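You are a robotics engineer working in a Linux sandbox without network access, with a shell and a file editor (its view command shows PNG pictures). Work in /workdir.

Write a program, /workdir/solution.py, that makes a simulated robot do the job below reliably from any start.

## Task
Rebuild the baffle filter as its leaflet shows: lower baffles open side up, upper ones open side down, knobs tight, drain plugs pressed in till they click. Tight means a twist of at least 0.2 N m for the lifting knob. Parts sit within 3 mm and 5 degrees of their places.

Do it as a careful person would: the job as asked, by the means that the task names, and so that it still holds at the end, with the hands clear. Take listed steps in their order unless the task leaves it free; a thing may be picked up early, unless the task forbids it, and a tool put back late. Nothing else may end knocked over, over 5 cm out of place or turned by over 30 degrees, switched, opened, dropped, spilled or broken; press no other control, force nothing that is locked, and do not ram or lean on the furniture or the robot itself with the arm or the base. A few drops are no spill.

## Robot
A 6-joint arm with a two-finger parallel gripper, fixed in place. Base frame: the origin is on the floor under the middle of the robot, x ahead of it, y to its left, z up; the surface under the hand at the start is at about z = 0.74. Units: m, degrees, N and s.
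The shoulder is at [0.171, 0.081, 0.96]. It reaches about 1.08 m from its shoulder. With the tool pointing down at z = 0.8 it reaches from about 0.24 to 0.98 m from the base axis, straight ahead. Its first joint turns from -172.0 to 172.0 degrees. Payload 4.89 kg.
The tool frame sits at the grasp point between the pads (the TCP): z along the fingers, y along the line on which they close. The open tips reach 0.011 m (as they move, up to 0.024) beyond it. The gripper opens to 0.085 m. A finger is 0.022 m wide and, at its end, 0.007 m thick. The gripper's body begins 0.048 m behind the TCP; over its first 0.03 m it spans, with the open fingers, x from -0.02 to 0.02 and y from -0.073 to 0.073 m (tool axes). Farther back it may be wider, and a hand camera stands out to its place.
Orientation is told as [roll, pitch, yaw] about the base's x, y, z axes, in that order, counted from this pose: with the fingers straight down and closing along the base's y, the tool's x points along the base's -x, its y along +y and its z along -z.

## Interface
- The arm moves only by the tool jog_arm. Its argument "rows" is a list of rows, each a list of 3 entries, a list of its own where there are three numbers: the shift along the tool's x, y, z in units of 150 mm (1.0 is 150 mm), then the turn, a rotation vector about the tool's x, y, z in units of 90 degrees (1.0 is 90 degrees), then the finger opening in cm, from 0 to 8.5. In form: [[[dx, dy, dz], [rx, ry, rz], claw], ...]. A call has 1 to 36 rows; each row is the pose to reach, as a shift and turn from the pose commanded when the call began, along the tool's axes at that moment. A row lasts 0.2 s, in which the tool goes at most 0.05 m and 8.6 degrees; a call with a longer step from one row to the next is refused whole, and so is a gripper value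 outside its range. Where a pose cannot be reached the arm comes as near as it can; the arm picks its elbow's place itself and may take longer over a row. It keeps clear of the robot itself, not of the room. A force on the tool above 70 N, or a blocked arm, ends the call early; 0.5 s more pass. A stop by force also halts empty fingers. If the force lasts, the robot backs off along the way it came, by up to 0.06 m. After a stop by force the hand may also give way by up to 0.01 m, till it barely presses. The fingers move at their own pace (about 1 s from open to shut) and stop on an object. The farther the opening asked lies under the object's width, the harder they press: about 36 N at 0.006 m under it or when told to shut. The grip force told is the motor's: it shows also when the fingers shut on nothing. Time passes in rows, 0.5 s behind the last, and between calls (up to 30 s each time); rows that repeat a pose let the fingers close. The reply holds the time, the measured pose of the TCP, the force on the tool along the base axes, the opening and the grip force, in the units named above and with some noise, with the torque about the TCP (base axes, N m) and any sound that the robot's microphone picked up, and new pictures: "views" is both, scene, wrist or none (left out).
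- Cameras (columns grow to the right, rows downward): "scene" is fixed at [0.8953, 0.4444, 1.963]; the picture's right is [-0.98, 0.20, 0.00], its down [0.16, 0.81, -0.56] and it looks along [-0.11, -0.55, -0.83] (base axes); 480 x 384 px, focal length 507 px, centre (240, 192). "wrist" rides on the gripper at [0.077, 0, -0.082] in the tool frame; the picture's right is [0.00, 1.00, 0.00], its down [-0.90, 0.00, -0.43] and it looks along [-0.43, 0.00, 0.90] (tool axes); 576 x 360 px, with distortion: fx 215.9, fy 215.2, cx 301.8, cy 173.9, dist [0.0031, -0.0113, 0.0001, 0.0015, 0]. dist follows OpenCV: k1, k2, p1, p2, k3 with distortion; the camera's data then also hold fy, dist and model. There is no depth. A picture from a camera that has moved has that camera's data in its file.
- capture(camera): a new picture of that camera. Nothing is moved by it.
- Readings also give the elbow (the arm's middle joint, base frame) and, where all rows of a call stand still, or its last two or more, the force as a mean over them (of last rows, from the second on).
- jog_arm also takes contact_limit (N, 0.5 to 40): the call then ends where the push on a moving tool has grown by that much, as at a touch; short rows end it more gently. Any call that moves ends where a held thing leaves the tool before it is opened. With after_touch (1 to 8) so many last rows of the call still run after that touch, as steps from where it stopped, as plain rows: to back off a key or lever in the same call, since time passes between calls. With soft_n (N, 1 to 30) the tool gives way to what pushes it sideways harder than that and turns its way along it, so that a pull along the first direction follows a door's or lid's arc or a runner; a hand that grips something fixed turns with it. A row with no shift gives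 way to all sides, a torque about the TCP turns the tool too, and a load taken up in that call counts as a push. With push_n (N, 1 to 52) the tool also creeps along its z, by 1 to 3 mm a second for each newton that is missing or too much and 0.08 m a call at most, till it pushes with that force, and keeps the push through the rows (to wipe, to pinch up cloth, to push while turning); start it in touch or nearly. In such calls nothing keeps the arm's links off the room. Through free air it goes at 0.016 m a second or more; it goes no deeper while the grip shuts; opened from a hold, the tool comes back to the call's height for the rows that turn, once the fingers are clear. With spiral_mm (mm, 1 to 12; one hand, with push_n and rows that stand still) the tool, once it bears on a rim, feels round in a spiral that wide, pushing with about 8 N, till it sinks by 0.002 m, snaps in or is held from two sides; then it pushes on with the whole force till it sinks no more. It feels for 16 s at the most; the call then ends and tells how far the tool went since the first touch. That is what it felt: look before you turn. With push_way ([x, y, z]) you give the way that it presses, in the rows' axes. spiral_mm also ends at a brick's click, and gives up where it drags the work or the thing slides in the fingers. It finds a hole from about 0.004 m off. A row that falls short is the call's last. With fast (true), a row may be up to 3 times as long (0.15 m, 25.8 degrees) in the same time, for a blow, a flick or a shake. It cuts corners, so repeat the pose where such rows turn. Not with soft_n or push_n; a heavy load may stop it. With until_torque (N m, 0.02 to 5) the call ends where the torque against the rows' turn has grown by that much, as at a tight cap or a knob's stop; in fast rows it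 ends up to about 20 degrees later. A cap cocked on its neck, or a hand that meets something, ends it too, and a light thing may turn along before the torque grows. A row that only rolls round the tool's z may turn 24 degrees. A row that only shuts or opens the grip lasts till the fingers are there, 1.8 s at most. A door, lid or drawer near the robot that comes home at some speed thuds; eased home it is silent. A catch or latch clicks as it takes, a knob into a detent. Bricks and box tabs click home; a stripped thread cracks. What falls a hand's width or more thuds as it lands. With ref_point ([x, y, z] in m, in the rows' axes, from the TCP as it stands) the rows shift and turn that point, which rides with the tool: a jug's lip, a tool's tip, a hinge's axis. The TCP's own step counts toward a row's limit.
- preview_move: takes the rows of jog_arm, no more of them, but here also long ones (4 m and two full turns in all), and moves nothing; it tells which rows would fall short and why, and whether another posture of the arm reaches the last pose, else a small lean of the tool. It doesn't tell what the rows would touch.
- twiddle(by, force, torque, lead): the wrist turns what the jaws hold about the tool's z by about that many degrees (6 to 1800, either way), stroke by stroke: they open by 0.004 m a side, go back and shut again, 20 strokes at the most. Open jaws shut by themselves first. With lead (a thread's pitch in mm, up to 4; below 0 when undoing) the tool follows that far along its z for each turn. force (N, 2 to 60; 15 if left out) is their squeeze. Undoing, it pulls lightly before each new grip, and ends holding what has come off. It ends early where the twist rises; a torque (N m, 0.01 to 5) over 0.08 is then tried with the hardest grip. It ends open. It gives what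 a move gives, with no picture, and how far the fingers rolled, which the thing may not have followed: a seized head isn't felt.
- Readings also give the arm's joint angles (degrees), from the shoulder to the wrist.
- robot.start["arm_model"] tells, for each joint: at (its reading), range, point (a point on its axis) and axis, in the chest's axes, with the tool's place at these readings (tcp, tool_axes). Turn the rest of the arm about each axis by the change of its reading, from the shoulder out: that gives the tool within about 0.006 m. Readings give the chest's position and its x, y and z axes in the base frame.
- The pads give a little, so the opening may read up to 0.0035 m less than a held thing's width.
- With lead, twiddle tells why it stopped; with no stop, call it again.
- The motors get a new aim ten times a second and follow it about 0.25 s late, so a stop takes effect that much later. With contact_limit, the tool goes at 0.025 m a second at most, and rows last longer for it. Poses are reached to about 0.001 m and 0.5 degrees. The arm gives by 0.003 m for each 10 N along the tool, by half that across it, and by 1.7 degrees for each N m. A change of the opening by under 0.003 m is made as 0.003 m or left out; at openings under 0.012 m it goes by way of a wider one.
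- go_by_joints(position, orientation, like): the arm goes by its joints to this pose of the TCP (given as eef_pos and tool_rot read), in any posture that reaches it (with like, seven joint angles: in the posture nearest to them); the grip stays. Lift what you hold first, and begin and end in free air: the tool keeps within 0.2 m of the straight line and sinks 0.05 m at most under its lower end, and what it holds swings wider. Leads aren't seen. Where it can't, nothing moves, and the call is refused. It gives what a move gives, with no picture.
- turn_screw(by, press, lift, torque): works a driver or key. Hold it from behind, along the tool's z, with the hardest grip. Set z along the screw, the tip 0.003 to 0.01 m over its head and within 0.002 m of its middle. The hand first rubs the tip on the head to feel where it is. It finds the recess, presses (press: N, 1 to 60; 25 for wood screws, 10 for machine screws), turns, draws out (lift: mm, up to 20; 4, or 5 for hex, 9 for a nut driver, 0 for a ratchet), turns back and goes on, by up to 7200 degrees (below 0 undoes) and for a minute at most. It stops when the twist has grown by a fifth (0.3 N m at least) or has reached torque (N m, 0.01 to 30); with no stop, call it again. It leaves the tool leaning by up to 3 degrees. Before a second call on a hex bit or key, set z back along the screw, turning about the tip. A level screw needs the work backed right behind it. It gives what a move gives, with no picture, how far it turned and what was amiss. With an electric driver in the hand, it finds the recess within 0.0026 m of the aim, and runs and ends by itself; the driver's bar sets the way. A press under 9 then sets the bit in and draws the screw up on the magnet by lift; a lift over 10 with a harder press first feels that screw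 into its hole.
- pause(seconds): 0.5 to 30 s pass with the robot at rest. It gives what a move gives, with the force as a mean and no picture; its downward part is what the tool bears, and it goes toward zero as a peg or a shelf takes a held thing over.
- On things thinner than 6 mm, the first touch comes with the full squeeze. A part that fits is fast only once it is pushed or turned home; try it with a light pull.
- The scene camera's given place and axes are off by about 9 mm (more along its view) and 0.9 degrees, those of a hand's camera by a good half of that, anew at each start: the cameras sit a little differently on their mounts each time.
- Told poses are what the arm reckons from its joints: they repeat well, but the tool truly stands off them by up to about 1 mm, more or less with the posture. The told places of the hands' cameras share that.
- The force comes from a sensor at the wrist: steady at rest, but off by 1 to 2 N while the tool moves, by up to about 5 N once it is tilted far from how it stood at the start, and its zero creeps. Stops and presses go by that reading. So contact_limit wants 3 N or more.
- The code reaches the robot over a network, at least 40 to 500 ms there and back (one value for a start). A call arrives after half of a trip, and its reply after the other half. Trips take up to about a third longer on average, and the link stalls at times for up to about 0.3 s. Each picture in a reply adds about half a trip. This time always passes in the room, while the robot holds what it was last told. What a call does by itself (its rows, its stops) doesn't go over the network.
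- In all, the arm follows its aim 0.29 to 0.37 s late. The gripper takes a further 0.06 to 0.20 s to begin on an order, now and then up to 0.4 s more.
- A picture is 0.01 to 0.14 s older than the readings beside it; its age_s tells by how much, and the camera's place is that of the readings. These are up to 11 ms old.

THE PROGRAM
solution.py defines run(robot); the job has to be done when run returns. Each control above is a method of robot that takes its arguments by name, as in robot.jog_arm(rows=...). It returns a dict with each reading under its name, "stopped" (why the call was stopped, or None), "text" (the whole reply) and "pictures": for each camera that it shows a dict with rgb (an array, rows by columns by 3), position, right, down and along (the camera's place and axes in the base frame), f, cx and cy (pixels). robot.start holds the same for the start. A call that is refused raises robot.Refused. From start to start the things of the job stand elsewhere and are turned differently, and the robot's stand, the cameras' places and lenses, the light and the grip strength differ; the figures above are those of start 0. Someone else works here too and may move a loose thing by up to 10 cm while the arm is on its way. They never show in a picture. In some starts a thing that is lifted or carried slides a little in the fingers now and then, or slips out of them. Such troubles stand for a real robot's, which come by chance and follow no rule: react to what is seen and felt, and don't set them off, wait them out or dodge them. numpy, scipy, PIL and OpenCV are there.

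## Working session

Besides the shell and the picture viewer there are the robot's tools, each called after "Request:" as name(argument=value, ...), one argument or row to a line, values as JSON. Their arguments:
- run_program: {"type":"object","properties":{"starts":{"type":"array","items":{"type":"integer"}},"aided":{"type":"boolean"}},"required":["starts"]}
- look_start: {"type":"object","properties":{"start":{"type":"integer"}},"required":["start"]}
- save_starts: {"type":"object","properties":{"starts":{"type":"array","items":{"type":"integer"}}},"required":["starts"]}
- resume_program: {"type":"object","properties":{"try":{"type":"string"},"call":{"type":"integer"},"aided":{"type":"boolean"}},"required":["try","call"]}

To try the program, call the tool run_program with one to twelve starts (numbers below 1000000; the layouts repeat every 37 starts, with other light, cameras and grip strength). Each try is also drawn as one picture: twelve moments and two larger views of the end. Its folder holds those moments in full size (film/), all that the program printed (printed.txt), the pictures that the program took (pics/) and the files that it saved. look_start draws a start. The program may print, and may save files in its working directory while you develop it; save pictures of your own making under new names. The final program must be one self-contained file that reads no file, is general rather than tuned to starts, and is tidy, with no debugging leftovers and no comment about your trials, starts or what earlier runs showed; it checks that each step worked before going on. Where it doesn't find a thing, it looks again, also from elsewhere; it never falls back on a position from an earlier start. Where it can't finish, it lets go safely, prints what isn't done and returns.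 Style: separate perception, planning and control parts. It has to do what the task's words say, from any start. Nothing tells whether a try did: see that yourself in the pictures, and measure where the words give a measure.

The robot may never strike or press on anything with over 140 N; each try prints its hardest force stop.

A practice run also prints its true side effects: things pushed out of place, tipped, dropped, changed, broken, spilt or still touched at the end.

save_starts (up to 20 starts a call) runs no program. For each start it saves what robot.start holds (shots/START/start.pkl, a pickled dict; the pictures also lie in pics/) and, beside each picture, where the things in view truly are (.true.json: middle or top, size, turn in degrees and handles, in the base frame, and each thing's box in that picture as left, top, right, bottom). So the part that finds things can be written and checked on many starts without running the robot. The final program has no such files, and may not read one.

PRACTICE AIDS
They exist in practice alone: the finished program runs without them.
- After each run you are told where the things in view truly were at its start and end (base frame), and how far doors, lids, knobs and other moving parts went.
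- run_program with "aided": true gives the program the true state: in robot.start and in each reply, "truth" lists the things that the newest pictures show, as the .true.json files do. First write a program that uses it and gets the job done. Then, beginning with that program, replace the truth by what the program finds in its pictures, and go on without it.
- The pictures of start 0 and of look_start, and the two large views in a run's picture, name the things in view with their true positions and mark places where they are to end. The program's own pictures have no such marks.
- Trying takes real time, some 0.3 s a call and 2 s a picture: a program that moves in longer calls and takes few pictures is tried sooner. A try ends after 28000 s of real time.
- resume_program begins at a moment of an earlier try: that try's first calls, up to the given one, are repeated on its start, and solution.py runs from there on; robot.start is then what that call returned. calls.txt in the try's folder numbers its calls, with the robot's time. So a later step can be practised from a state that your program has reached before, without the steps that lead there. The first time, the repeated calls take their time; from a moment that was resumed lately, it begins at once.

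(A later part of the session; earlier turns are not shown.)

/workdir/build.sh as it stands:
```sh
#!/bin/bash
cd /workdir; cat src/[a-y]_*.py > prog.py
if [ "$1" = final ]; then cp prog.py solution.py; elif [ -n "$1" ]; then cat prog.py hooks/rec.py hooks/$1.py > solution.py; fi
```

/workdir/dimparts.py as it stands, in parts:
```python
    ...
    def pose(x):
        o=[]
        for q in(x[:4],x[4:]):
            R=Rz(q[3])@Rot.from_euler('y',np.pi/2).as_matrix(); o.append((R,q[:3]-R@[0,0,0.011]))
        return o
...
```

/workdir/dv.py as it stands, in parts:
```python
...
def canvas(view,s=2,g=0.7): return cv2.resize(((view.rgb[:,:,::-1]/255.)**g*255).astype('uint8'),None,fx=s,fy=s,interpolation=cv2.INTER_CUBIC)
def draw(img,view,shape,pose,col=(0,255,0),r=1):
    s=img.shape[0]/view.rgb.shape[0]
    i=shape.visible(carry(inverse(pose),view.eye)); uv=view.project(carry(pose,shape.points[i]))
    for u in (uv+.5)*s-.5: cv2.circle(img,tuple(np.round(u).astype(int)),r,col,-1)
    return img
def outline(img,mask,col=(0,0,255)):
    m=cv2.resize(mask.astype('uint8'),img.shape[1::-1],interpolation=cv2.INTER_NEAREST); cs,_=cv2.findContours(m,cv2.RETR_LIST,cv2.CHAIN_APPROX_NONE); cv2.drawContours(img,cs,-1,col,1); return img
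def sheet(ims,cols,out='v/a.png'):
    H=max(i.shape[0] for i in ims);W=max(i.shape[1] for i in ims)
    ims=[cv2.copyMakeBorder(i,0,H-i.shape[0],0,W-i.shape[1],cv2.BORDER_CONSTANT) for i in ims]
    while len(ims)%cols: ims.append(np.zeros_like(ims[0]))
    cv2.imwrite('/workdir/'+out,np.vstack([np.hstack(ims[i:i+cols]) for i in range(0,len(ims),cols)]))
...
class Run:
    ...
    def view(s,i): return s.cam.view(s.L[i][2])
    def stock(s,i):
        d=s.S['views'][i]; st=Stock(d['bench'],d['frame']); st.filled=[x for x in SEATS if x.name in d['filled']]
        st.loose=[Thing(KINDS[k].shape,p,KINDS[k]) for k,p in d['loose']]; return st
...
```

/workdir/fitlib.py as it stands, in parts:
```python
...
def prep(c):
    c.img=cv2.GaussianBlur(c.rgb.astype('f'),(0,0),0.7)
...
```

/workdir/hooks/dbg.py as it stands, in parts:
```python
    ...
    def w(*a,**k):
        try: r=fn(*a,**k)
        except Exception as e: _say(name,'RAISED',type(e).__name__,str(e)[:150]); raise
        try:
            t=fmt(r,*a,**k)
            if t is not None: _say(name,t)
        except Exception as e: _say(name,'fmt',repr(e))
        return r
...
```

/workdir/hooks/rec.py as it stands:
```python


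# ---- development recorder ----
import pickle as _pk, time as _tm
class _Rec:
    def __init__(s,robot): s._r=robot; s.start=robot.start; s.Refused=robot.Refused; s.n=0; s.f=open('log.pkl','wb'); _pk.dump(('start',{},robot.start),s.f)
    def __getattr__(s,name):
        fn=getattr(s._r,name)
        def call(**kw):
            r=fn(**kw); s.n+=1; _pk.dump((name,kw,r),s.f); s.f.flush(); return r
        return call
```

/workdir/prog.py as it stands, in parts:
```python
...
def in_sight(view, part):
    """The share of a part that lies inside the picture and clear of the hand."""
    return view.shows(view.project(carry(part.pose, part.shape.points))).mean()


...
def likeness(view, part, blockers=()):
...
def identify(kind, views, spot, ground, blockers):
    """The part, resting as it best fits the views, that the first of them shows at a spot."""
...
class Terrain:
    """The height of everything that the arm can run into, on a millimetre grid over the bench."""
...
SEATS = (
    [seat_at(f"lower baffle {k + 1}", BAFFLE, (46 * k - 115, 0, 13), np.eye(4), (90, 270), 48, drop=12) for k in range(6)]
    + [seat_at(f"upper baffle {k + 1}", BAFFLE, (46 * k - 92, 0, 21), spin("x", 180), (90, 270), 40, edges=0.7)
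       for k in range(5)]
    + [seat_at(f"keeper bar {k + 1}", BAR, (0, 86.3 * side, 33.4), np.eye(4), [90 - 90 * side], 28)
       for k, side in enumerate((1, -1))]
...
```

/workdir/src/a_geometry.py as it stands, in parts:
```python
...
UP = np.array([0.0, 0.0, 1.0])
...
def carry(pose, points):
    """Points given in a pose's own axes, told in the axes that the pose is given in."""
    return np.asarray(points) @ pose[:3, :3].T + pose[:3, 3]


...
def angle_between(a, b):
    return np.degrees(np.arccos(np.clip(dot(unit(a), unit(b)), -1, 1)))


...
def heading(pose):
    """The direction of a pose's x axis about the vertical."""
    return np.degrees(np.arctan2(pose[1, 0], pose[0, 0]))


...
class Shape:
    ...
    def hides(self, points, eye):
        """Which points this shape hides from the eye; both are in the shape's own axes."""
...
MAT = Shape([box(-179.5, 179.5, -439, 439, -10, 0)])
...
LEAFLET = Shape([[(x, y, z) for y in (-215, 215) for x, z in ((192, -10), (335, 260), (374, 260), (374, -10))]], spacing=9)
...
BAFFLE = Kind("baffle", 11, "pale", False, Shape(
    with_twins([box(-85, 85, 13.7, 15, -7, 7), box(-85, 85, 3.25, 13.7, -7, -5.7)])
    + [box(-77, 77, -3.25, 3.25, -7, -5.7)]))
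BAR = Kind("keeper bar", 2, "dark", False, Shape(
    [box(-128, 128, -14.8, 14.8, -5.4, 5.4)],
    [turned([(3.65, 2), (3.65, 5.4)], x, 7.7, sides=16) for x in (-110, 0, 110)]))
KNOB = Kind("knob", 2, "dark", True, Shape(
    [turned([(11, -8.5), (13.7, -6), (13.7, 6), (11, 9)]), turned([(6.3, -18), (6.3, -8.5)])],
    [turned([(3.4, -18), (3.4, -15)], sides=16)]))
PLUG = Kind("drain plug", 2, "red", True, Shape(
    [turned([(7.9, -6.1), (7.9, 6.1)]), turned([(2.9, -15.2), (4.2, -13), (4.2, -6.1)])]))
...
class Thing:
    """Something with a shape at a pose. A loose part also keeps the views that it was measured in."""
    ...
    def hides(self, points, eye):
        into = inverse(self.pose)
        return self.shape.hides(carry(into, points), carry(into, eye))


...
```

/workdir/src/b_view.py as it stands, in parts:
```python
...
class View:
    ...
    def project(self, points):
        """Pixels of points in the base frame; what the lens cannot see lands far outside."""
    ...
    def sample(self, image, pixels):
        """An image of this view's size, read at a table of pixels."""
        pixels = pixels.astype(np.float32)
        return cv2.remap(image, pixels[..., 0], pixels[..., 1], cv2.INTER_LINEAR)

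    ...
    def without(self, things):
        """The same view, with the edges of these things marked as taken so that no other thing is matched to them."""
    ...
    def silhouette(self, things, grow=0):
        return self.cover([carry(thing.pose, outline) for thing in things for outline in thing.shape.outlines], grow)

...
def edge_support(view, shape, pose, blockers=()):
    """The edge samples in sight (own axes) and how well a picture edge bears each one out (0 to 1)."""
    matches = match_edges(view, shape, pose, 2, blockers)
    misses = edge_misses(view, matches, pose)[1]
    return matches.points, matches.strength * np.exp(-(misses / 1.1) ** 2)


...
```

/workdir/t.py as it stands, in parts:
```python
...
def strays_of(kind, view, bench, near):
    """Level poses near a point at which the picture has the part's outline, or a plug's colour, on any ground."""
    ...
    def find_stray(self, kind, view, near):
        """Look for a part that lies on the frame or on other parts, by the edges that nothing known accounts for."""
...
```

```bash
cd /workdir; cat src/g_space.py src/h_moves.py
```

```text
# =====================================================================================
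# Planning
# =====================================================================================

Posture = namedtuple("Posture", "reachable roll zero_roll joints")


class Kinematics:
    """The arm's posture for a tool pose: three parallel joints, a wrist set off to the side, a roll joint."""

    SIDE_OFFSET, WRIST_LINK, HAND_LENGTH = 0.134, 0.100, 0.242
    SPAN = (0.25, 0.808)
    ROLL_LIMIT = 170

    def __init__(self, start):
        self.shoulder = np.add(start["chest position"], start["arm_model"]["point"][0])

    def posture(self, tools, slack=0):
        """Whether the poses can be reached, their last joint's angle and zero, and the wrist joints' places.

        With slack 1 the margins of reach are given up, as is fine for poses that are only passed through.
        """
        along, tool_x = tools[..., :3, 2], tools[..., :3, 0]
        wrist = tools[..., :3, 3] - self.HAND_LENGTH * along - self.shoulder
        radius = np.hypot(wrist[..., 0], wrist[..., 1])
        base = np.arctan2(wrist[..., 1], wrist[..., 0]) - np.arcsin(self.SIDE_OFFSET / np.maximum(radius, 0.15))
        side = np.stack([-np.sin(base), np.cos(base), np.zeros_like(base)], -1)
        zero_roll = unit(np.cross(side, along))
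        link = wrist + self.WRIST_LINK * zero_roll
        forearm = link - self.SIDE_OFFSET * side
        span = np.linalg.norm(forearm, axis=-1)
        roll = np.degrees(np.arctan2(dot(np.cross(zero_roll, tool_x), along), dot(zero_roll, tool_x)))
        reachable = ((span > self.SPAN[0]) & (span < self.SPAN[1] + 6 * MM * slack) & (radius > 0.3 - 0.05 * slack)
                     & (np.abs(roll) < self.ROLL_LIMIT + 4 * slack) & (np.abs(dot(side, along)) < 0.9))
        return Posture(reachable, roll, zero_roll, np.stack([wrist, link, forearm], -2) + self.shoulder)

    def blend(self, start, goal, fractions):
        """Poses on the straight way between two, turned so that the last joint never passes its stop."""
        fractions = np.asarray(fractions)[:, None]
        tools = start + fractions[..., None] * (goal - start)
        along = tools[:, :3, 2] = unit(tools[:, :3, 2])
        first, last = self.posture(np.stack([start, goal])).roll
        roll, zero = np.radians(first + fractions * (last - first)), self.posture(tools).zero_roll
        tools[:, :3, 0] = zero * np.cos(roll) + np.cross(along, zero) * np.sin(roll)
        tools[:, :3, 1] = np.cross(along, tools[:, :3, 0])
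        return tools

    def radius(self, positions):
        return np.linalg.norm((positions - self.shoulder)[..., :2], axis=-1)


def surface_points(solids, spacing):
    """Points along the edges and the face diagonals of convex solids (mm in, metres out)."""
    points = []
    for corners in map(np.asarray, solids):
        for i, j in {tuple(sorted(pair)) for face in ConvexHull(corners).simplices for pair in zip(face, np.roll(face, 1))}:
            count = int(np.linalg.norm(corners[i] - corners[j]) / spacing) + 2
            points.append(np.linspace(corners[i], corners[j], count))
    points = np.vstack(points)
    return points[np.unique(np.round(points / (spacing / 2)), axis=0, return_index=True)[1]] * MM


@lru_cache(maxsize=None)
def hand_points(opening_mm):
    """Points on the fingertips and on the rest of the hand, in the tool's axes."""
    fingers = finger_solids(opening_mm * MM)
    tips = surface_points(fingers[:4], 4)
    tips = np.vstack([tips[tips[:, 2] > tip_depth(opening_mm * MM) - 30 * MM], np.vstack(fingers[:2]) * MM])
    return tips, surface_points(fingers[4:] + PALM + KNUCKLES + HAND_CAMERA + HAND_BLOCK, 24)


JOINT_BALL = 0.068 * unit(np.array([p for p in product((-1, 0, 1), (-1, 0, 1), (-1, 0)) if any(p)], float))


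class Terrain:
    """The height of everything that the arm can run into, on a millimetre grid over the bench."""

    CORNER, CELLS = np.array([-0.50, -0.70]), (950, 1450)

    def __init__(self, bench, things):
        self.bench, self.into_bench = bench, inverse(bench)
        layer = np.full(self.CELLS, -MAT_THICKNESS, np.float32)
        solids = [carry(self.into_bench @ thing.pose, corners)
                  for thing in (Thing(MAT, bench), *things) for corners in thing.shape.corners]
        for corners in sorted(solids, key=lambda corners: corners[:, 2].max()):
            outline = np.round((corners[:, 1::-1] - self.CORNER[::-1]) / MM).astype(np.int32)
            cv2.fillConvexPoly(layer, cv2.convexHull(outline), float(corners[:, 2].max()))
        self.heights = np.maximum(layer, self.room())

    @classmethod
    @lru_cache(maxsize=None)
    def room(cls):
        """Table, leaflet and walls."""
        x, y = (cls.CORNER[k] + np.arange(cls.CELLS[k]) * MM for k in (0, 1))
        x, y = x[:, None], y[None]
        leaflet = np.clip((x - LEAFLET_FOOT) * LEAFLET_SLOPE, 0, 0.275) * (np.abs(y) < LEAFLET_SIDE)
        return np.where((x > BACK_WALL) | (y < RIGHT_WALL), 3.0, leaflet - MAT_THICKNESS).astype(np.float32)

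    @cached_property
    def tight(self):
        return cv2.dilate(self.heights, np.ones((3, 3), np.uint8))

    @cached_property
    def wide(self):
        return cv2.dilate(self.heights, np.ones((19, 19), np.uint8))

    @cached_property
    def room_around(self):
        """Each cell's distance from the nearest thing, step or table edge."""
        level = self.heights[::3, ::3]
        steps = cv2.morphologyEx(level, cv2.MORPH_GRADIENT, np.ones((3, 3), np.uint8)) > MM
        free = (level < MM) & ~steps
        free[:int((TABLE_FRONT - self.CORNER[0]) / MM / 3)] = False
        free[:, int((TABLE_LEFT - self.CORNER[1]) / MM / 3):] = False
        room = cv2.distanceTransform(free.astype(np.uint8), cv2.DIST_L2, 3) * 3 * MM
        return room.repeat(3, 0).repeat(3, 1)

    def read(self, grid, points):
        """A grid's values under points given in the bench's axes."""
        i, j = (np.clip(((points[..., k] - self.CORNER[k]) / MM + 0.5).astype(int), 0, self.CELLS[k] - 1) for k in (0, 1))
        return grid[i, j]

    def under(self, grid, points):
        return self.read(grid, carry(self.into_bench, points))

    def height_under(self, points):
        return self.under(self.heights, points) + self.bench[2, 3]

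    def gap(self, grid, poses, points, floor=-1.0):
        """For each pose, the least height of its points over a grid."""
        poses = self.into_bench @ poses
        placed = points @ poses[:, :3, :3].transpose(0, 2, 1) + poses[:, None, :3, 3]
        return (placed[..., 2] - np.maximum(self.read(grid, placed), floor)).min(1)


class Space:
    """Where the arm can be, and how it gets there. With a margin under 1 the hand may brush things."""

    TRAVEL_GAP = 14 * MM
    UNSEEN = 20 * MM    # on its way the hand stays over anything this high that may have been put down

    def __init__(self, kinematics, terrain, margin=1):
        self.kinematics, self.terrain = kinematics, terrain
        self.tip_gap, self.bulk_gap = 1.2 * MM * margin, 4 * MM * margin

    def joint_gap(self, posture):
        balls = make_pose(posture.joints.reshape(-1, 3))
        return self.terrain.gap(self.terrain.wide, balls, JOINT_BALL).reshape(-1, 3).min(1)

    def fits(self, tools, openings):
        """Which tool poses can be reached without touching anything, at each of the given openings."""
        terrain = self.terrain
        posture = self.kinematics.posture(tools)
        good = posture.reachable & (self.joint_gap(posture) > self.bulk_gap)
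        for opening in openings:
            tip_points, bulk_points = hand_points(round(opening / MM))
            good[good] = terrain.gap(terrain.tight, tools[good], tip_points) > self.tip_gap
            good[good] = terrain.gap(terrain.wide, tools[good], bulk_points) > self.bulk_gap
        return good

    def shortfall(self, tools, width):
        """How far each pose has to be raised for the fingertips to clear, shut on a part and opened from it."""
        gaps = [self.terrain.gap(self.terrain.tight, tools, hand_points(round(opening / MM))[0])
                for opening in (width, release_opening(width))]
        return np.maximum(self.tip_gap + 0.01 * MM - np.min(gaps, axis=0), 0)

    def lift_needed(self, tools, opening, load=()):
        """How far each pose has to be raised to be safe for travel."""
        points = np.vstack([*hand_points(round(opening / MM)), *load])
        gaps = self.terrain.gap(self.terrain.wide, tools, points, floor=self.UNSEEN)
        return np.maximum(self.TRAVEL_GAP - np.minimum(gaps, self.joint_gap(self.kinematics.posture(tools))), 0)

    def arch(self, start, goal, opening, load):
        """The straight way between two poses, bent up over what lies between; None if that fails."""
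        fractions = np.linspace(0, 1, 49)
        tools = self.kinematics.blend(start, goal, fractions)
        lift = self.lift_needed(tools, opening, load)
        if lift.max() > 0.2:
            return None
        corners = np.r_[np.c_[fractions, lift], [(0, -1), (1, -1)]]
        top = np.sort([i for i in ConvexHull(corners).vertices if i < len(lift)])
        tools[:, 2, 3] += np.interp(fractions, fractions[top], lift[top])
        return tools if self.kinematics.posture(tools, slack=1).reachable.all() else None

    def route(self, start, goal, opening, load=()):
        """Legs of poses that lead clear of everything from start to goal; near a wall by way of the middle."""
        arches = [self.arch(start, goal, opening, load)]
        if arches[0] is None:
            middle = carry(self.terrain.bench, (-0.1, 0, 0.16))
            stops = [start, *(self.upright_at(middle, pose) for pose in (start, goal)), goal]
            arches = [self.arch(a, b, opening, load) for a, b in zip(stops, stops[1:])]
            if any(arch is None for arch in arches):
                return None
        legs, here = [], start
        for arch in arches:
            legs += [np.stack([here, arch[0]]), arch]
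            here = arch[-1]
        return legs + [np.stack([here, goal])]

    def upright_at(self, position, like):
        """The pose at a position with the fingers down and the last joint as in another pose."""
        upright = make_pose(position) @ FINGERS_DOWN
        return upright @ spin("z", self.kinematics.posture(like).roll - self.kinematics.posture(upright).roll)

    def viewpoint(self, points, lens, start, yaws=range(0, 360, 15), tried=()):
        """A free tool pose from which the hand's camera sees the points whole, steeply and from near by.

        `lens` is a view taken with the tool at the origin; `tried` are camera places to keep away from.
        """
        middle = points.mean(0)
        axes = np.array([spin("z", yaw) @ FINGERS_DOWN @ spin("y", pitch) for yaw in yaws for pitch in range(0, 49, 12)])
        rays = unit(np.array([(0, row, 1) for row in (-0.4, -0.25, -0.1)])) @ lens.camera[:3, :3].T
        aims = (lens.eye + np.multiply.outer((0.17, 0.21, 0.25, 0.3, 0.35, 0.41), rays)).reshape(-1, 3)
        tools = (shift(*middle) @ axes[:, None] @ make_pose(-aims)).reshape(-1, 4, 4)
        local = (points - tools[:, None, :3, 3]) @ tools[:, :3, :3]
        missed = 1 - lens.sample(lens.clear, lens.project(local)).mean(1)
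        sights = (tools @ lens.camera)[:, :3, 3] - middle
        turn = self.kinematics.posture(tools).roll - self.kinematics.posture(start).roll
        costs = (40 * missed + np.linalg.norm(sights, axis=1) / 0.06 + (angle_between(sights, UP) / 20) ** 2
                 + np.abs(turn) / 120 + distance(tools, start) / 0.5)
        for eye in tried:
            costs += 10 * (angle_between(sights, eye - middle) < 22)
        for chunk in np.array_split(tools[np.argsort(costs)], 20):
            chunk = chunk[self.fits(chunk, [FULLY_OPEN])]
            chunk = chunk[self.lift_needed(chunk, FULLY_OPEN) == 0]
            if len(chunk):
                return chunk[0]
        return None


# A place in the frame for one part. `poses` are the part's equivalent poses there, in the frame's axes.
# It is lined up `hover` above them, comes to rest `rest` above them, and may be let go `drop` higher still.
# A picture of the filled seat has at least the share `edges` of the part's edges.
Seat = namedtuple("Seat", "name kind poses hover rest drop edges")


def seat_at(name, kind, place, orientation, turns, hover, rest=0, drop=0, edges=0.47):
    poses = shift(*np.multiply(place, MM)) @ spin("z", np.array(turns, float)) @ orientation
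    return Seat(name, kind, poses, hover * MM, rest * MM, drop * MM, edges)


ANY_TURN = range(0, 360, 15)
SEATS = (
    [seat_at(f"lower baffle {k + 1}", BAFFLE, (46 * k - 115, 0, 13), np.eye(4), (90, 270), 48, drop=12) for k in range(6)]
    + [seat_at(f"upper baffle {k + 1}", BAFFLE, (46 * k - 92, 0, 21), spin("x", 180), (90, 270), 40, edges=0.7)
       for k in range(5)]
    + [seat_at(f"keeper bar {k + 1}", BAR, (0, 86.3 * side, 33.4), np.eye(4), [90 - 90 * side], 28)
       for k, side in enumerate((1, -1))]
    + [seat_at(f"knob {k + 1}", KNOB, (0, 94 * side, 56.8), np.eye(4), ANY_TURN, 18, rest=5.6)
       for k, side in enumerate((1, -1))]
    + [seat_at(f"drain plug {k + 1}", PLUG, (147.4 * side, 0, 28.1), np.eye(4), ANY_TURN, 24, rest=7)
       for k, side in enumerate((1, -1))])

LEAN_AT_SEAT = {BAFFLE: 13, BAR: 13, KNOB: 4, PLUG: 36}
BITE = {BAFFLE: 3.5 * MM, BAR: 4 * MM, KNOB: 5.5 * MM, PLUG: 3.5 * MM}    # from a grip's middle to the fingertips
PLAY = {BAFFLE: 3.5 * MM, BAR: 5 * MM, KNOB: 2.5 * MM, PLUG: 0.3 * MM}    # a part that stops higher has missed its seat
EMPTY = 0.7 * MM    # jaws that shut further than this hold nothing
PLUG_TOP = 6.1 * MM
THREAD_PITCH = 1 * MM
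TIGHT = 0.3    # N m; the leaflet asks for at least 0.2
LOOK_BACK = 65 * MM    # how far behind a grasp the hand stops for a last look

# A way to close the jaws on a part: a pose with y across the grip, its width, and the tool's allowed rolls.
Grip = namedtuple("Grip", "pose width rolls cost")

# A tool pose with the opening to come in with, and the part's pose in the tool's axes once the jaws are shut.
Grasp = namedtuple("Grasp", "tool opening width held cost")

# Taking a part to a tool pose, at its seat or (seat is None) at a free spot.
Move = namedtuple("Move", "part grasp tool seat cost")


def grip_pose(middle, across, inward=-UP):
    inward = unit(inward - across * dot(inward, across))
    return make_pose(middle, np.c_[np.cross(across, inward), across, inward])


def grips_on(part):
    """Across the head or end to end for a round part; across a long one, or on one wall of a trough."""
    size, (_, y, z) = part.shape.size, part.pose[:3, :3].T
    if part.kind.round:
        if abs(z[2]) > 0.9:
            return [Grip(grip_pose(part.position, unit(np.cross(z, way[:3, 0]))), size[0], [0], 0)
                    for way in spin("z", range(0, 180, 15))]
        ends = Grip(grip_pose(carry(part.pose, (0, 0, -4.5 * MM)), z), size[2], [0, 12, -12], 4)
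        return [Grip(grip_pose(part.position, unit(np.cross(z, UP))), size[0], [0, 15, -15, 30, -30], 0), ends]
    if abs(z[2]) < 0.5:
        return []
    up, grips = z * np.sign(z[2]), []
    for along in np.array([0, 10, -10, 25, -25, 45, -45]) * MM:
        middle = carry(part.pose, (along, 0, 0)) + up * (size[2] / 2 - BITE[part.kind])
        grips.append(Grip(grip_pose(middle, y, -up), size[1], [0, 10, -10], 0))
        if part.kind is BAFFLE and z[2] > 0:
            grips += [Grip(grip_pose(middle + y * side, y, -up), 1.3 * MM, range(-48, 49, 8), 4)
                      for side in (14.35 * MM, -14.35 * MM)]
    return grips


def grasps_on(part):
    """Every grasp worth trying, as stacks, whatever is in the way."""
    pitches = [0, 12, -12, 24, -24, 36, -33] + ([48, 57, 60] if part.kind.round else [])
    stacks = []
    for grip in grips_on(part):
        asides = (0, 5.5, -5.5) if part.kind.round else [0]
        choices = product((0, 180), grip.rolls, pitches, asides, (0, 1.5, 3), (16, 10, 7))
        flip, roll, pitch, aside, shallow, room = np.array(list(choices)).T
        corner = -np.sign(pitch) * np.minimum(np.abs(pitch) / 9, 5.5)
        pad = np.clip(corner + aside, -5.5, 5.5) * MM
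        hand = spin("y", pitch) @ shift(-pad, 0, BITE[part.kind] - tip_depth(grip.width))
        deeper = 0 if part.kind.round else grip.width / 2 * np.sin(np.radians(np.abs(roll)))
        start = grip.pose @ shift(z=deeper - shallow * MM) @ spin("z", flip)
        tool, held = start @ spin("x", roll) @ hand, inverse(start @ hand) @ part.pose
        cost = (grip.cost + np.abs(roll) / 10 + np.abs(pitch) / 30 + np.abs(aside) / 5 + shallow / 1.5 + (16 - room) / 5
                + angle_between(tool[:, :3, 2], -UP) / 30)
        if not part.kind.round:
            under_camera = part.shape.size[0] / 2 + held[:, 0, 3] - 0.075
            cost += np.abs(held[:, 0, 3]) / 0.05 + np.abs(under_camera) / 0.03
        opening = np.maximum(grip.width + room * MM, 12.5 * MM)
        stacks.append(Grasp(tool, opening, np.full(len(tool), grip.width), held, cost))
    return Grasp(*map(np.concatenate, zip(*stacks))) if stacks else None


def release_opening(width):
    return max(width + 7 * MM, 12.5 * MM)


def tool_for(goal, held, kind, tool):
    """The tool pose nearest to `tool` that brings a held part to one of the goal's equivalent poses."""
    now = tool @ held
    if kind.round:
        return make_pose(goal[0, :3, 3], aligning(now[:3, 2], goal[0, :3, 2]) @ now[:3, :3]) @ inverse(held)
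    return goal[turn_between(goal, now).argmin()] @ inverse(held)


class Planner:
    """Chooses how a part gets to its seat: straight there, or first to a free spot where it lies better."""

    def __init__(self, kinematics, stock, start, failures=(), margin=1):
        self.kinematics, self.stock, self.start, self.failures = kinematics, stock, start, failures
        self.crowded = Space(kinematics, stock.terrain(), margin)
        self.without = lru_cache(lambda part: Space(kinematics, stock.terrain(without=part), margin))

    def turning(self, tools, start):
        return np.abs(self.kinematics.posture(tools).roll - self.kinematics.posture(start).roll) / 240

    def free_grasps(self, part, free, crowded, wanted):
        """The wanted grasps that the hand can come to and shut in, the cheapest first."""
        every = grasps_on(part)
        if every is None:
            return
        costs = every.cost + self.turning(every.tool, self.start) + distance(every.tool, self.start) / 0.6
        for failure in self.failures:
            costs += 3 * ((distance(every.tool, failure) < 6 * MM) & (turn_between(every.tool, failure) < 10))
        order = np.argsort(costs)
        order = order[(wanted(every.held) & self.kinematics.posture(every.tool).reachable)[order]]
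        for chunk in np.array_split(order, len(order) // 60 + 1):
            good = np.zeros(len(chunk), bool)
            for opening, width in set(zip(every.opening[chunk], every.width[chunk])):
                alike = (every.opening[chunk] == opening) & (every.width[chunk] == width)
                tools = every.tool[chunk[alike]]
                checks = [free.fits(tools, [width]), crowded.fits(tools, [opening])]
                checks += [crowded.fits(tools @ shift(z=-back), [opening]) for back in (LOOK_BACK, LOOK_BACK / 2)]
                good[alike] = np.all(checks, axis=0) & self.kinematics.posture(raised(tools, 0.04), slack=1).reachable
            for i in chunk[good]:
                yield Grasp(every.tool[i], every.opening[i], every.width[i], every.held[i], costs[i])

    def cheapest(self, part, grasps, space, seat, placings):
        """The best pairing of a grasp with one of its placings, which are (tool poses, costs)."""
        best, holds = None, Counter()
        for grasp in grasps:
            if best is not None and grasp.cost + 0.5 > best.cost or len(holds) > 120:
                break
            hold = tuple(np.round(grasp.held[:3, 2:] * (10, 500)).flat)
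            holds[hold] += 1
            if holds[hold] > (1 if best is None else 4):
                continue
            tools, costs = placings(grasp)
            costs = costs + grasp.cost + self.turning(tools, grasp.tool) + angle_between(tools[:, :3, 2], -UP) / 30
            good = self.kinematics.posture(raised(tools, 0.05)).reachable
            good[good] = space.fits(tools[good], [grasp.width, release_opening(grasp.width)])
            if good.any() and (best is None or costs[good].min() < best.cost):
                best = Move(part, grasp, tools[good][costs[good].argmin()], seat, costs[good].min())
        return best

    def to_seat(self, part, seat, free, crowded):
        goals = raised(self.stock.frame.pose @ seat.poses, seat.rest)
        upward = goals[0, 2, :3]

        def wanted(held):
            return angle_between(held[:, :3, :3] @ upward, -UP) <= LEAN_AT_SEAT[part.kind]

        def placings(grasp):
            tools = goals @ inverse(grasp.held)
            drops = np.minimum(free.shortfall(tools, grasp.width), seat.drop)
            return raised(tools, drops), drops / 0.01

        return self.cheapest(part, self.free_grasps(part, free, crowded, wanted), free, seat, placings)

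    def resting_poses(self, part, way, terrain):
        """Poses, lying that way, on up to three level spots with room for the part and the hand."""
        grid = np.mgrid[TABLE_FRONT:BACK_WALL:0.02, RIGHT_WALL:TABLE_LEFT:0.02, 0:1].reshape(3, -1).T
        grid[:, 2] = terrain.read(terrain.heights, grid)
        turns, length = spin("z", range(0, 360, 30)), 0 if part.kind.round else part.shape.size[0]
        spine = np.multiply.outer(np.linspace(-length / 2, length / 2, 7), turns[:, :3, 0])
        room = terrain.read(terrain.room_around, grid[:, None, None] + spine).min(1) - (0.04 if part.kind.round else 0.028)
        spots = carry(terrain.bench, grid)
        costs = (np.linalg.norm(spots - part.position, axis=1) / 0.25 - np.minimum(room.max(1), 0.05) / 0.015
                 + (np.abs(self.kinematics.radius(spots) - 0.62) / 0.13) ** 2 - 2 * grid[:, 2] / MAT_THICKNESS)
        chosen = []
        for i in np.argsort(costs):
            if len(chosen) < 3 and room[i].max() > 0 and all(np.linalg.norm(grid[i] - grid[j]) > 0.12 for j in chosen):
                chosen.append(i)
        height = -(part.shape.points @ way[2, :3]).min()
        return [terrain.bench @ shift(*grid[i] + UP * height) @ turn @ way for i in chosen for turn in turns[room[i] > 0]]

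    def to_spot(self, part, goals, free, grasps=None):
        """A move that sets the part down in one of these poses; a round part may be spun about its own axis."""
        if not goals:
            return None
        goals, upward = np.array(goals), goals[0][2, :3]
        rolls_over = part.kind.round and abs(upward[2]) < 0.5

        def spins(held):
            """The turn about its axis that leaves a lying part with the tool above it."""
            if not rolls_over:
                return np.broadcast_to(np.eye(4), held.shape)
            back = -held[..., 2, :3]
            return spin("z", np.degrees(np.arctan2(upward[1], upward[0]) - np.arctan2(back[..., 1], back[..., 0])))

        def wanted(held):
            return angle_between((held @ inverse(spins(held)))[:, :3, :3] @ upward, -UP) <= 46

        def placings(grasp):
            return goals @ spins(grasp.held) @ inverse(grasp.held), np.arange(len(goals)) / len(goals)

        return self.cheapest(part, grasps or self.free_grasps(part, free, self.crowded, wanted), free, None, placings)

    def staged(self, part, seat):
        """A move to a free spot that brings the part nearer to a pose from which it can be seated."""
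        free = self.without(part)
        if not part.kind.round:
            return self.to_spot(part, self.resting_poses(part, make_pose(axes=seat.poses[0, :3, :3]), free.terrain), free)
        lying = self.resting_poses(part, spin("y", 90), free.terrain)
        if part.kind is KNOB:
            upright = self.resting_poses(part, np.eye(4), free.terrain)
            move = self.to_spot(part, upright, free)
            if move is not None:
                return move
            handy = [pose for pose in lying[:12] if self.to_spot(replace(part, pose=pose), upright, free)]
        else:
            onward = [(self.to_seat(replace(part, pose=pose), seat, free, free), pose) for pose in lying[:24]]
            onward = sorted((each for each in onward if each[0] is not None), key=lambda each: each[0].cost)
            handy = [pose for _, pose in onward]
        return self.to_spot(part, handy, free) or self.to_spot(part, lying, free)

    def put_away(self, part, grasp):
        """A move that sets a part that is in the jaws down on a free spot, the way up that it nearest has."""
        now = replace(part, pose=grasp.tool @ grasp.held)
        ways = [np.eye(4), spin("x", 180)] + ([spin("y", 90)] if part.kind.round else [])
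        for way in sorted(ways, key=lambda way: abs(way[2, 2] - now.pose[2, 2])):
            move = self.to_spot(now, self.resting_poses(now, way, self.crowded.terrain), self.crowded, [grasp])
            if move is not None:
                return move
        return None

    def plan(self, parts, seat):
        """The next move toward filling a seat with one of these parts, or None."""
        parts = sorted(parts, key=lambda part: self.kinematics.radius(part.position))
        moves = []
        for part in parts:
            move = self.to_seat(part, seat, self.without(part), self.crowded)
            if move is not None:
                moves.append(move)
                if move.cost < 3:
                    break
        for part in parts:
            moves = moves or [move for move in [self.staged(part, seat)] if move is not None]
        return min(moves, key=lambda move: move.cost, default=None)


def next_move(kinematics, stock, start, failures, parts, seat):
    """The planner's move, with smaller margins only where none is found otherwise."""
    moves = (Planner(kinematics, stock, start, failures, margin).plan(parts, seat) for margin in (1, 0, -1.5))
    return next((move for move in moves if move is not None), None)
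```

```bash
cd /workdir; cat src/m_control.py; cat dv.py; cat t7.py; cat replay.py
```

```text
# =====================================================================================
# Control
# =====================================================================================

class Interrupted(Exception):
    """A move ended before its goal."""


def paced(poses, stride, turn, eased=False):
    """One pose a row along a chain of poses, at a mean stride and turn for each row."""
    efforts = np.maximum(distance(poses[:-1], poses[1:]) / stride, turn_between(poses[:-1], poses[1:]) / turn)
    marks = np.r_[0, np.cumsum(efforts + 1e-9)]
    if marks[-1] < 0.004:
        return []
    count = int(np.ceil(marks[-1]))
    shares = np.arange(1, count + 1) / count
    if eased:
        shares = shares * shares * (3 - 2 * shares)
    rows = []
    for place in np.interp(shares * marks[-1], marks, np.arange(len(poses))):
        i = min(int(place), len(poses) - 2)
        rows.append(nudged(poses[i], step_between(poses[i], poses[i + 1]) * (place - i)))
    return rows


class Arm:
    """Sends poses to the robot and keeps track of the pose last commanded."""

    def __init__(self, robot):
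        self.robot, self.reading = robot, robot.start
        self.aim, self.opening = self.tool, min(robot.start["gripper_width"], FULLY_OPEN)

    @property
    def tool(self):
        return tool_pose(self.reading)

    @property
    def width(self):
        return self.reading["gripper_width"]

    @property
    def roll(self):
        return self.reading["joint angles"][-1]

    def jog(self, rows, **options):
        """One call; rows are (shift, rotation vector, opening) from the commanded pose, in the tool's axes."""
        table = [[[float(x) / 0.15 for x in move], [float(x) / 90 for x in turn], float(opening) * 100]
                 for move, turn, opening in rows]
        self.reading = self.robot.jog_arm(rows=table, **options)
        move, turn, self.opening = rows[-1]
        self.aim = self.aim @ make_pose(move, Rotation.from_rotvec(turn, degrees=True).as_matrix())
        if self.reading["stopped"]:
            self.aim = self.tool
        return self.reading

    def follow(self, steps, picture=False, **options):
        """Go through (pose, opening) steps, a row each. Tells why it stopped early, or None."""
        steps = list(steps) + [steps[-1]] * (2 if picture else 0)
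        while steps:
            rows, into_tool = [], inverse(self.aim)
            while steps and len(rows) < 36 and (not rows or turn_between(self.aim, steps[0][0]) < 150):
                pose, opening = steps.pop(0)
                local = into_tool @ pose
                rows.append((local[:3, 3], Rotation.from_matrix(local[:3, :3]).as_rotvec(degrees=True), opening))
            views = {"views": "wrist"} if picture and not steps else {}
            if self.jog(rows, **options, **views)["stopped"]:
                return self.reading["stopped"]
        return None

    def travel(self, legs, opening=None, picture=False):
        """Go along legs through free air; the fingers change to the opening on the way."""
        opening = self.opening if opening is None else opening
        poses = [pose for leg in legs for pose in paced(leg, 0.05, 14, eased=True)] or [legs[-1][-1]]
        stop = self.follow([(pose, opening) for pose in poses], picture, fast=True)
        if stop:
            raise Interrupted(stop)
        self.aim = nudged(self.aim, step_between(self.aim, self.tool) * (0.8, 0.8, 0.8, 0.3, 0.3, 0.3))

    def line(self, poses, stride, opening=None):
        """Steps along straight lines from the commanded pose through the given ones."""
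        opening = self.opening if opening is None else opening
        legs = [paced(np.stack(pair), stride, 6) for pair in zip([self.aim, *poses], poses)]
        return [(pose, opening) for leg in legs for pose in leg] or [(poses[-1], opening)]

    def feel(self, poses, force):
        """Creep through the poses till something pushes back; tells whether it did."""
        return self.follow(self.line(poses, 5 * MM), contact_limit=force) is not None

    def lift(self, height):
        self.follow(self.line([raised(self.aim, height)], 0.02))

    def grip(self, opening):
        self.follow([(self.aim, opening)])
        return self.width

    def hold_still(self):
        """Stand still for a picture."""
        if self.follow([(self.aim, self.opening)], picture=True):
            self.follow([(self.aim, self.opening)], picture=True)

    def wind(self, to_roll, opening, advance=0.0, **options):
        """Roll the tool about its z till the last joint reads this angle. Tells why it stopped early, or None."""
        angle = to_roll - self.roll
        shares = np.linspace(0, 1, int(abs(angle) / 23.5) + 2)
        rows = [((0, 0, advance * angle / 360 * share), (0, 0, angle * share), opening) for share in shares]
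        return self.jog(rows if opening != self.opening else rows[1:], **options)["stopped"]

    def twist(self, degrees):
        """Turn the tool a little about its z; gives the torque that resists the turn."""
        self.jog([((0, 0, 0), (0, 0, degrees), self.opening)])
        return -self.tool[:3, 2] @ self.reading["torque"]

    def press(self, force, **options):
        """Press straight down with this force and ease off again. Gives the reply to the press."""
        still, down = [((0, 0, 0), (0, 0, 0), self.opening)], [float(x) for x in -self.tool[2, :3]]
        pressed = self.jog(still * 14, push_n=force, push_way=down, **options)
        if not pressed["stopped"]:
            self.jog(still * 6, push_n=1, push_way=down)
        self.aim = self.tool
        return pressed
from prog import *
import pickle,glob,time,json,sys
np.set_printoptions(precision=4,suppress=True,linewidth=200)
def load(f): return pickle.load(open(f,'rb'))
def canvas(view,s=2,g=0.7): return cv2.resize(((view.rgb[:,:,::-1]/255.)**g*255).astype('uint8'),None,fx=s,fy=s,interpolation=cv2.INTER_CUBIC)
def draw(img,view,shape,pose,col=(0,255,0),r=1):
    s=img.shape[0]/view.rgb.shape[0]
    i=shape.visible(carry(inverse(pose),view.eye)); uv=view.project(carry(pose,shape.points[i]))
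    for u in (uv+.5)*s-.5: cv2.circle(img,tuple(np.round(u).astype(int)),r,col,-1)
    return img
def outline(img,mask,col=(0,0,255)):
    m=cv2.resize(mask.astype('uint8'),img.shape[1::-1],interpolation=cv2.INTER_NEAREST); cs,_=cv2.findContours(m,cv2.RETR_LIST,cv2.CHAIN_APPROX_NONE); cv2.drawContours(img,cs,-1,col,1); return img
def sheet(ims,cols,out='v/a.png'):
    H=max(i.shape[0] for i in ims);W=max(i.shape[1] for i in ims)
    ims=[cv2.copyMakeBorder(i,0,H-i.shape[0],0,W-i.shape[1],cv2.BORDER_CONSTANT) for i in ims]
    while len(ims)%cols: ims.append(np.zeros_like(ims[0]))
    cv2.imwrite('/workdir/'+out,np.vstack([np.hstack(ims[i:i+cols]) for i in range(0,len(ims),cols)]))
def tool_of(r): return make_pose(r['eef_pos'],Rotation.from_euler('xyz',r['tool_rot'],degrees=True).as_matrix())@FINGERS_DOWN
def true_bench(s):
    T=json.load(open(f'/workdir/shots/{s%37}/pics/000_scene.true.json'))['things']
    up=[t for t in T if t['name']=='baffle' and t['tilt']==180]
    c=np.mean([t['centre'] for t in up],0); yaw=(up[0]['yaw']+270)%180-90
    f=shift(*c)@spin('z',yaw)@shift(-0.036,0.3,-0.007)
    return f@shift(0.0657),f@spin('z',90),T
def log(d):
    f=open(glob.glob('/workdir/runs/'+d+'*/log.pkl')[0] if not d.endswith('.pkl') else d,'rb'); o=[]
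    while True:
        try: o.append(pickle.load(f))
        except EOFError: return o
import os
def dataset(name):
    """calibrated views of a run: cam, bench, frame, views, truth"""
    L=log(name); s=int(name.split('start')[1]); cam=WristCamera(L[0][2]); bench,frame,T=true_bench(s)
    cf=f'/workdir/v/mount_{name}.npy'
    if not os.path.exists(cf):
        V=[cam.view(r) for n,k,r in L[:4]]; F=[find_frame(v,bench) for v in V]; ok=[i for i in range(4) if F[i] is not None]
        fr=cam.calibrate([V[i] for i in ok],[F[i] for i in ok]); np.save(cf,np.stack([cam.mount,fr]))
    cam.mount,fr=np.load(cf); cam.calibrated=True
    return cam,bench,fr,[cam.view(r) for n,k,r in L if r.get('pictures',{}).get('wrist')],T
SETS=['009_start0','009_start2']+[f'010_start{s}' for s in (40, 41, 43, 45, 48, 54, 59, 65, 66, 69)]
def crop(im,view,p,half=40):
    s=im.shape[0]/360; u=(view.project(np.array(p))+.5)*s
    return cv2.getRectSubPix(im,(int(2*half*s),int(2*half*s)),(float(u[0]),float(u[1])))
NM={BAFFLE:'baffle',BAR:'keeper bar',KNOB:'lifting knob',PLUG:'drain plug'}
def true_stock(s,rng=None):
    bench,frame,T=true_bench(s); st=Stock(bench,frame); g=Terrain(bench,[st.frame])
    for t in T:
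        kind=[k for k in NM if NM[k]==t['name']]
        if not kind: continue
        kind=kind[0]; c=np.array(t['centre'])
        if kind.round:
            yaw=t['yaw'] if rng is None else rng.uniform(0,360)
            p=make_pose(c)@spin('z',yaw)@spin('y',t['tilt'])@shift(z=.0045)
        else:
            p=make_pose(c)@spin('z',t['yaw']+(90 if kind is BAFFLE else 0))@spin('x',180*(t['tilt']>90))
            if 3<t['tilt']<90: p=settled(g,kind.shape,p)
        st.loose.append(Thing(kind.shape,p,kind))
    return st
KINDS={k.name:k for k in (BAFFLE,BAR,KNOB,PLUG)}
class Run:
    def __init__(s,name):
        s.name=name; s.L=log(name); s.S=load(glob.glob(f'/workdir/v/state_{name}*.pkl')[0]); s.cam=WristCamera(s.L[0][2]); s.cam.calibrated=True
        s.cam.mount=next(iter(s.S['views'].values()))['mount']
    def view(s,i): return s.cam.view(s.L[i][2])
    def stock(s,i):
        d=s.S['views'][i]; st=Stock(d['bench'],d['frame']); st.filled=[x for x in SEATS if x.name in d['filled']]
        st.loose=[Thing(KINDS[k].shape,p,KINDS[k]) for k,p in d['loose']]; return st
def dd(a,b,axes=np.eye(3)):
    s=step_between(a,b); return f"d{np.round(s[:3]@axes*1000,1).tolist()} r{np.round(np.degrees(s[3:]@axes),1).tolist()}"
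from dv import *
def hunt(R,i,kind,near,prep=None,ims=None):
    st=R.stock(i); v=R.view(i)
    if prep: prep(st)
    t=time.time(); known=st.assembly+st.loose; ground=Terrain(st.bench,known); w=v.without([*known,Thing(MAT,st.bench),Thing(LEAFLET,st.bench)]); t1=time.time()
    spots=strays_of(kind,w,st.bench,np.array(near)); t2=time.time()
    im=outline(canvas(v,2),w.taken>0,(255,0,0)) if 0 else canvas(v,2)
    for sp in spots:
        p=identify(kind,[w],sp,ground,known); l=likeness(w,p,known)
        print('  ',np.round(sp[:3,3]*1000),round(heading(sp)),'->',np.round(p.position*1000),round(heading(p.pose)),round(float(angle_between(p.pose[:3,2],UP))),f's{l.score:.0f} e{l.edges:.2f} c{l.colour:.2f} sight {in_sight(w,p):.2f}')
    t3=time.time(); st.find_stray(kind,v,np.array(near))
    if st.stray: draw(im,v,kind.shape,st.stray.pose)
    print(R.name,i,kind.name,'stray',None if st.stray is None else np.round(st.stray.position*1000),f'{t1-t:.1f} {t2-t1:.1f} {t3-t2:.1f}s')
    if ims is not None: ims.append(cv2.resize(im,None,fx=.6,fy=.6,interpolation=cv2.INTER_AREA))
if __name__=='__main__':
    ims=[]; A=Run('014_start76'); B=Run('012'); C=Run('014_start82')
    hunt(A,30,BAFFLE,(.596,-.422,.76),ims=ims)
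    hunt(B,343,PLUG,(.62,.29,.76),ims=ims)
    hunt(B,93,BAFFLE,(.62,.1,.76),ims=ims)
    hunt(B,93,BAFFLE,(.62,.1,.76),lambda s:s.filled.append(SEATS[7]),ims=ims)
    hunt(C,207,KNOB,(.6,.2,.76),lambda s:s.filled.pop(),ims=ims)
    hunt(C,124,BAR,(.6,.2,.76),ims=ims)
    sheet(ims,2)
"""Replays a run's own solution.py on its log and dumps the state at each picture to v/state_<run>.pkl"""
import sys,os,pickle,glob,types,tempfile,numpy as np
def log(d):
    f=open(d+'/log.pkl','rb'); o=[]
    while True:
        try: o.append(pickle.load(f))
        except EOFError: return o
class End(BaseException): pass
def main(name):
    d=glob.glob('/workdir/runs/'+name+'*')[0]; L=log(d); os.chdir(tempfile.mkdtemp())
    M=types.ModuleType('sol'); sys.modules['sol']=M; exec(compile(open(d+'/solution.py').read(),'sol','exec'),M.__dict__)
    class R:
        Refused=type('Refused',(Exception,),{}); start=L[0][2]; n=0
        def __getattr__(s,a):
            def call(**k):
                R.n+=1
                if R.n>=len(L): raise End()
                if a=='jog_arm' and len(k['rows'])!=len(L[R.n][1]['rows']): print('diverged at',R.n); raise End()
                return L[R.n][2]
            return call
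    out={'views':{},'held':[]}; S=[None]
    v0=M.Scout.view
    def view(s):
        if s.stock: out['views'][R.n]=dict(mount=s.camera.mount,bench=s.stock.bench,frame=s.stock.frame.pose,filled=[x.name for x in s.stock.filled],loose=[(p.kind.name,p.pose) for p in s.stock.loose])
        return v0(s)
    M.Scout.view=view; m0=M.measure_held
    def mh(v,k,h): r=m0(v,k,h); out['held'].append((R.n,k.name,h,r[0],r[1])); return r
    M.measure_held=mh
    try: M.run(R())
    except End: pass
    pickle.dump(out,open(f'/workdir/v/state_{os.path.basename(d)}.pkl','wb')); print(name,R.n,len(L),len(out['views']))
for a in sys.argv[1:]: main(a)
```

```bash
cd /workdir; export OMP_NUM_THREADS=1 OPENBLAS_NUM_THREADS=1; cat > t7.py <<'E'
from dv import *
def hid(view,part,known):
    out=[]
    for thing in known:
        pts,sup=edge_support(view,thing.shape,thing.pose,[o for o in known if o is not thing])
        if len(pts):
            P=carry(thing.pose,pts); h=part.hides(P,view.eye)
            inner=cv2.erode(view.silhouette([part]).astype(np.uint8),np.ones((3,3),np.uint8)).astype(np.float32)
            h&=view.sample(inner,view.project(P)[None])[0]>.5
            out.append(sup[h])
    return np.concatenate(out)
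def hunt(R,i,kind,near,prep=None,ims=None):
    st=R.stock(i); v=R.view(i)
    if prep: prep(st)
    t=time.time(); known=st.assembly+st.loose; ground=Terrain(st.bench,known); w=v.without([*known,Thing(MAT,st.bench),Thing(LEAFLET,st.bench)]); t1=time.time()
    spots=strays_of(kind,w,st.bench,np.array(near)); t2=time.time()
    im=outline(canvas(v,2),w.taken>0,(255,0,0)) if 0 else canvas(v,2)
    for sp in spots:
        p=identify(kind,[w],sp,ground,known); l=likeness(w,p,known); h=hid(v,p,known); n=len(edge_support(w,p.shape,p.pose,known)[1]); n0=len(edge_support(v,p.shape,p.pose,known)[1])
        print('  ',np.round(p.position*1000),round(heading(p.pose)),round(float(angle_between(p.pose[:3,2],UP))),f's{l.score:.0f} e{l.edges:.2f} c{l.colour:.2f} sight {in_sight(w,p):.2f} n {n}/{n0} hidden {len(h)} {h.mean() if len(h) else 0:.2f}')
    t3=time.time(); st.find_stray(kind,v,np.array(near))
    if st.stray: draw(im,v,kind.shape,st.stray.pose)
    print(R.name,i,kind.name,'stray',None if st.stray is None else np.round(st.stray.position*1000),f'{t1-t:.1f} {t2-t1:.1f} {t3-t2:.1f}s')
    if ims is not None: ims.append(cv2.resize(im,None,fx=.6,fy=.6,interpolation=cv2.INTER_AREA))
if __name__=='__main__':
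    ims=[]; A=Run('014_start76'); B=Run('012'); C=Run('014_start82')
    hunt(A,30,BAFFLE,(.596,-.422,.76),ims=ims)
    hunt(B,343,PLUG,(.62,.29,.76),ims=ims)
    hunt(B,93,BAFFLE,(.62,.1,.76),ims=ims)
    hunt(B,93,BAFFLE,(.62,.1,.76),lambda s:s.filled.append(SEATS[7]),ims=ims)
    hunt(C,207,KNOB,(.6,.2,.76),lambda s:s.filled.pop(),ims=ims)
    hunt(C,124,BAR,(.6,.2,.76),ims=ims)
    sheet(ims,2)
E
./build.sh; python3 t7.py
```

```text
   [ 584. -411.  775.] -45 16 s626 e0.45 c0.98 sight 0.60 n 118/157 hidden 36 0.69
   [ 556. -383.  777.] -45 13 s499 e0.45 c0.80 sight 0.52 n 116/124 hidden 33 0.68
   [ 553. -333.  788.] 45 82 s832 e0.63 c0.96 sight 1.00 n 23/64 hidden 162 0.66
   [ 583. -411.  775.] -45 8 s626 e0.42 c0.98 sight 0.60 n 110/134 hidden 33 0.67
   [ 551. -378.  782.] -45 16 s503 e0.47 c0.80 sight 0.55 n 115/129 hidden 38 0.71
   [ 567. -447.  788.] -45 12 s638 e0.44 c0.99 sight 0.63 n 51/141 hidden 172 0.60
014_start76 30 baffle stray [ 553. -333.  788.] 0.1 1.0 4.4s
   [640. 293. 763.] -139 136 s8 e0.75 c0.54 sight 1.00 n 28/59 hidden 2 0.74
   [638. 286. 768.] 164 126 s7 e0.69 c0.54 sight 1.00 n 31/60 hidden 6 0.73
   [640. 293. 763.] -139 136 s7 e0.75 c0.54 sight 1.00 n 28/59 hidden 2 0.74
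   [640. 293. 763.] -138 136 s8 e0.76 c0.53 sight 1.00 n 30/58 hidden 2 0.74
   [646. 293. 763.] -145 129 s12 e0.68 c0.67 sight 1.00 n 37/68 hidden 3 0.51
   [640. 293. 763.] -138 135 s8 e0.77 c0.53 sight 1.00 n 28/59 hidden 2 0.74
012 343 drain plug stray [646. 293. 763.] 0.1 0.1 2.9s
   [619. 100. 781.] 1 177 s536 e0.55 c1.00 sight 1.00 n 60/91 hidden 258 0.07
   [603. 240. 791.] 0 10 s556 e0.25 c0.92 sight 0.99 n 96/211 hidden 284 0.70
   [602. 244. 781.] -2 3 s482 e0.28 c0.95 sight 1.00 n 94/205 hidden 201 0.70
   [618.  99. 784.] -1 179 s533 e0.46 c0.99 sight 1.00 n 60/112 hidden 259 0.07
   [657. 100. 777.] 1 171 s384 e0.33 c0.94 sight 1.00 n 106/124 hidden 219 0.14
   [586. 100. 777.] 0 172 s421 e0.47 c0.82 sight 1.00 n 71/91 hidden 205 0.16
012 93 baffle stray [619. 100. 781.] 0.1 0.9 4.0s
   [603. 240. 791.] 0 10 s556 e0.25 c0.92 sight 0.99 n 96/211 hidden 284 0.70
   [602. 244. 781.] -2 3 s482 e0.28 c0.95 sight 1.00 n 94/205 hidden 201 0.70
   [616. 197. 789.] 0 1 s438 e0.36 c0.93 sight 0.73 n 83/189 hidden 227 0.58
   [602. 202. 781.] 3 3 s503 e0.24 c0.95 sight 0.95 n 91/226 hidden 210 0.59
   [616. 243. 787.] 2 2 s535 e0.55 c0.99 sight 0.93 n 72/226 hidden 234 0.70
   [ 645. -150.  771.] 88 177 s253 e0.06 c0.96 sight 0.74 n 57/120 hidden 59 0.93
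012 93 baffle stray [616. 243. 787.] 0.1 0.9 3.8s
   [594. 337. 764.] -22 90 s-112 e0.31 c0.02 sight 1.00 n 113/113 hidden 0 0.00
   [492. 173. 798.] 0 180 s102 e0.33 c0.95 sight 1.00 n 99/155 hidden 29 0.72
   [497. 289. 789.] 162 120 s114 e0.55 c1.00 sight 1.00 n 65/126 hidden 23 0.65
   [500. 182. 806.] 4 32 s99 e0.40 c0.89 sight 1.00 n 79/106 hidden 19 0.65
   [498. 179. 807.] 6 32 s94 e0.34 c0.88 sight 1.00 n 67/106 hidden 32 0.65
   [496. 289. 787.] -163 120 s112 e0.54 c1.00 sight 1.00 n 65/126 hidden 21 0.65
014_start82 207 knob stray [497. 289. 789.] 0.0 0.1 3.5s
   [807. 174. 755.] -90 0 s-569 e0.30 c0.06 sight 0.98 n 175/177 hidden 0 0.00
   [837. 168. 790.] -92 32 s104 e0.20 c0.58 sight 0.64 n 124/124 hidden 0 0.00
   [626. 146. 783.] -90 0 s172 e0.42 c0.63 sight 0.87 n 112/164 hidden 103 0.64
   [656. 136. 783.] -90 0 s55 e0.46 c0.53 sight 1.00 n 77/141 hidden 647 0.11
   [493. 177. 790.] -88 22 s784 e0.26 c0.90 sight 0.78 n 68/143 hidden 187 0.58
   [626. 122. 783.] -90 0 s43 e0.35 c0.54 sight 0.88 n 136/177 hidden 80 0.65
014_start82 124 keeper bar stray None 0.0 1.2 1.8s
```

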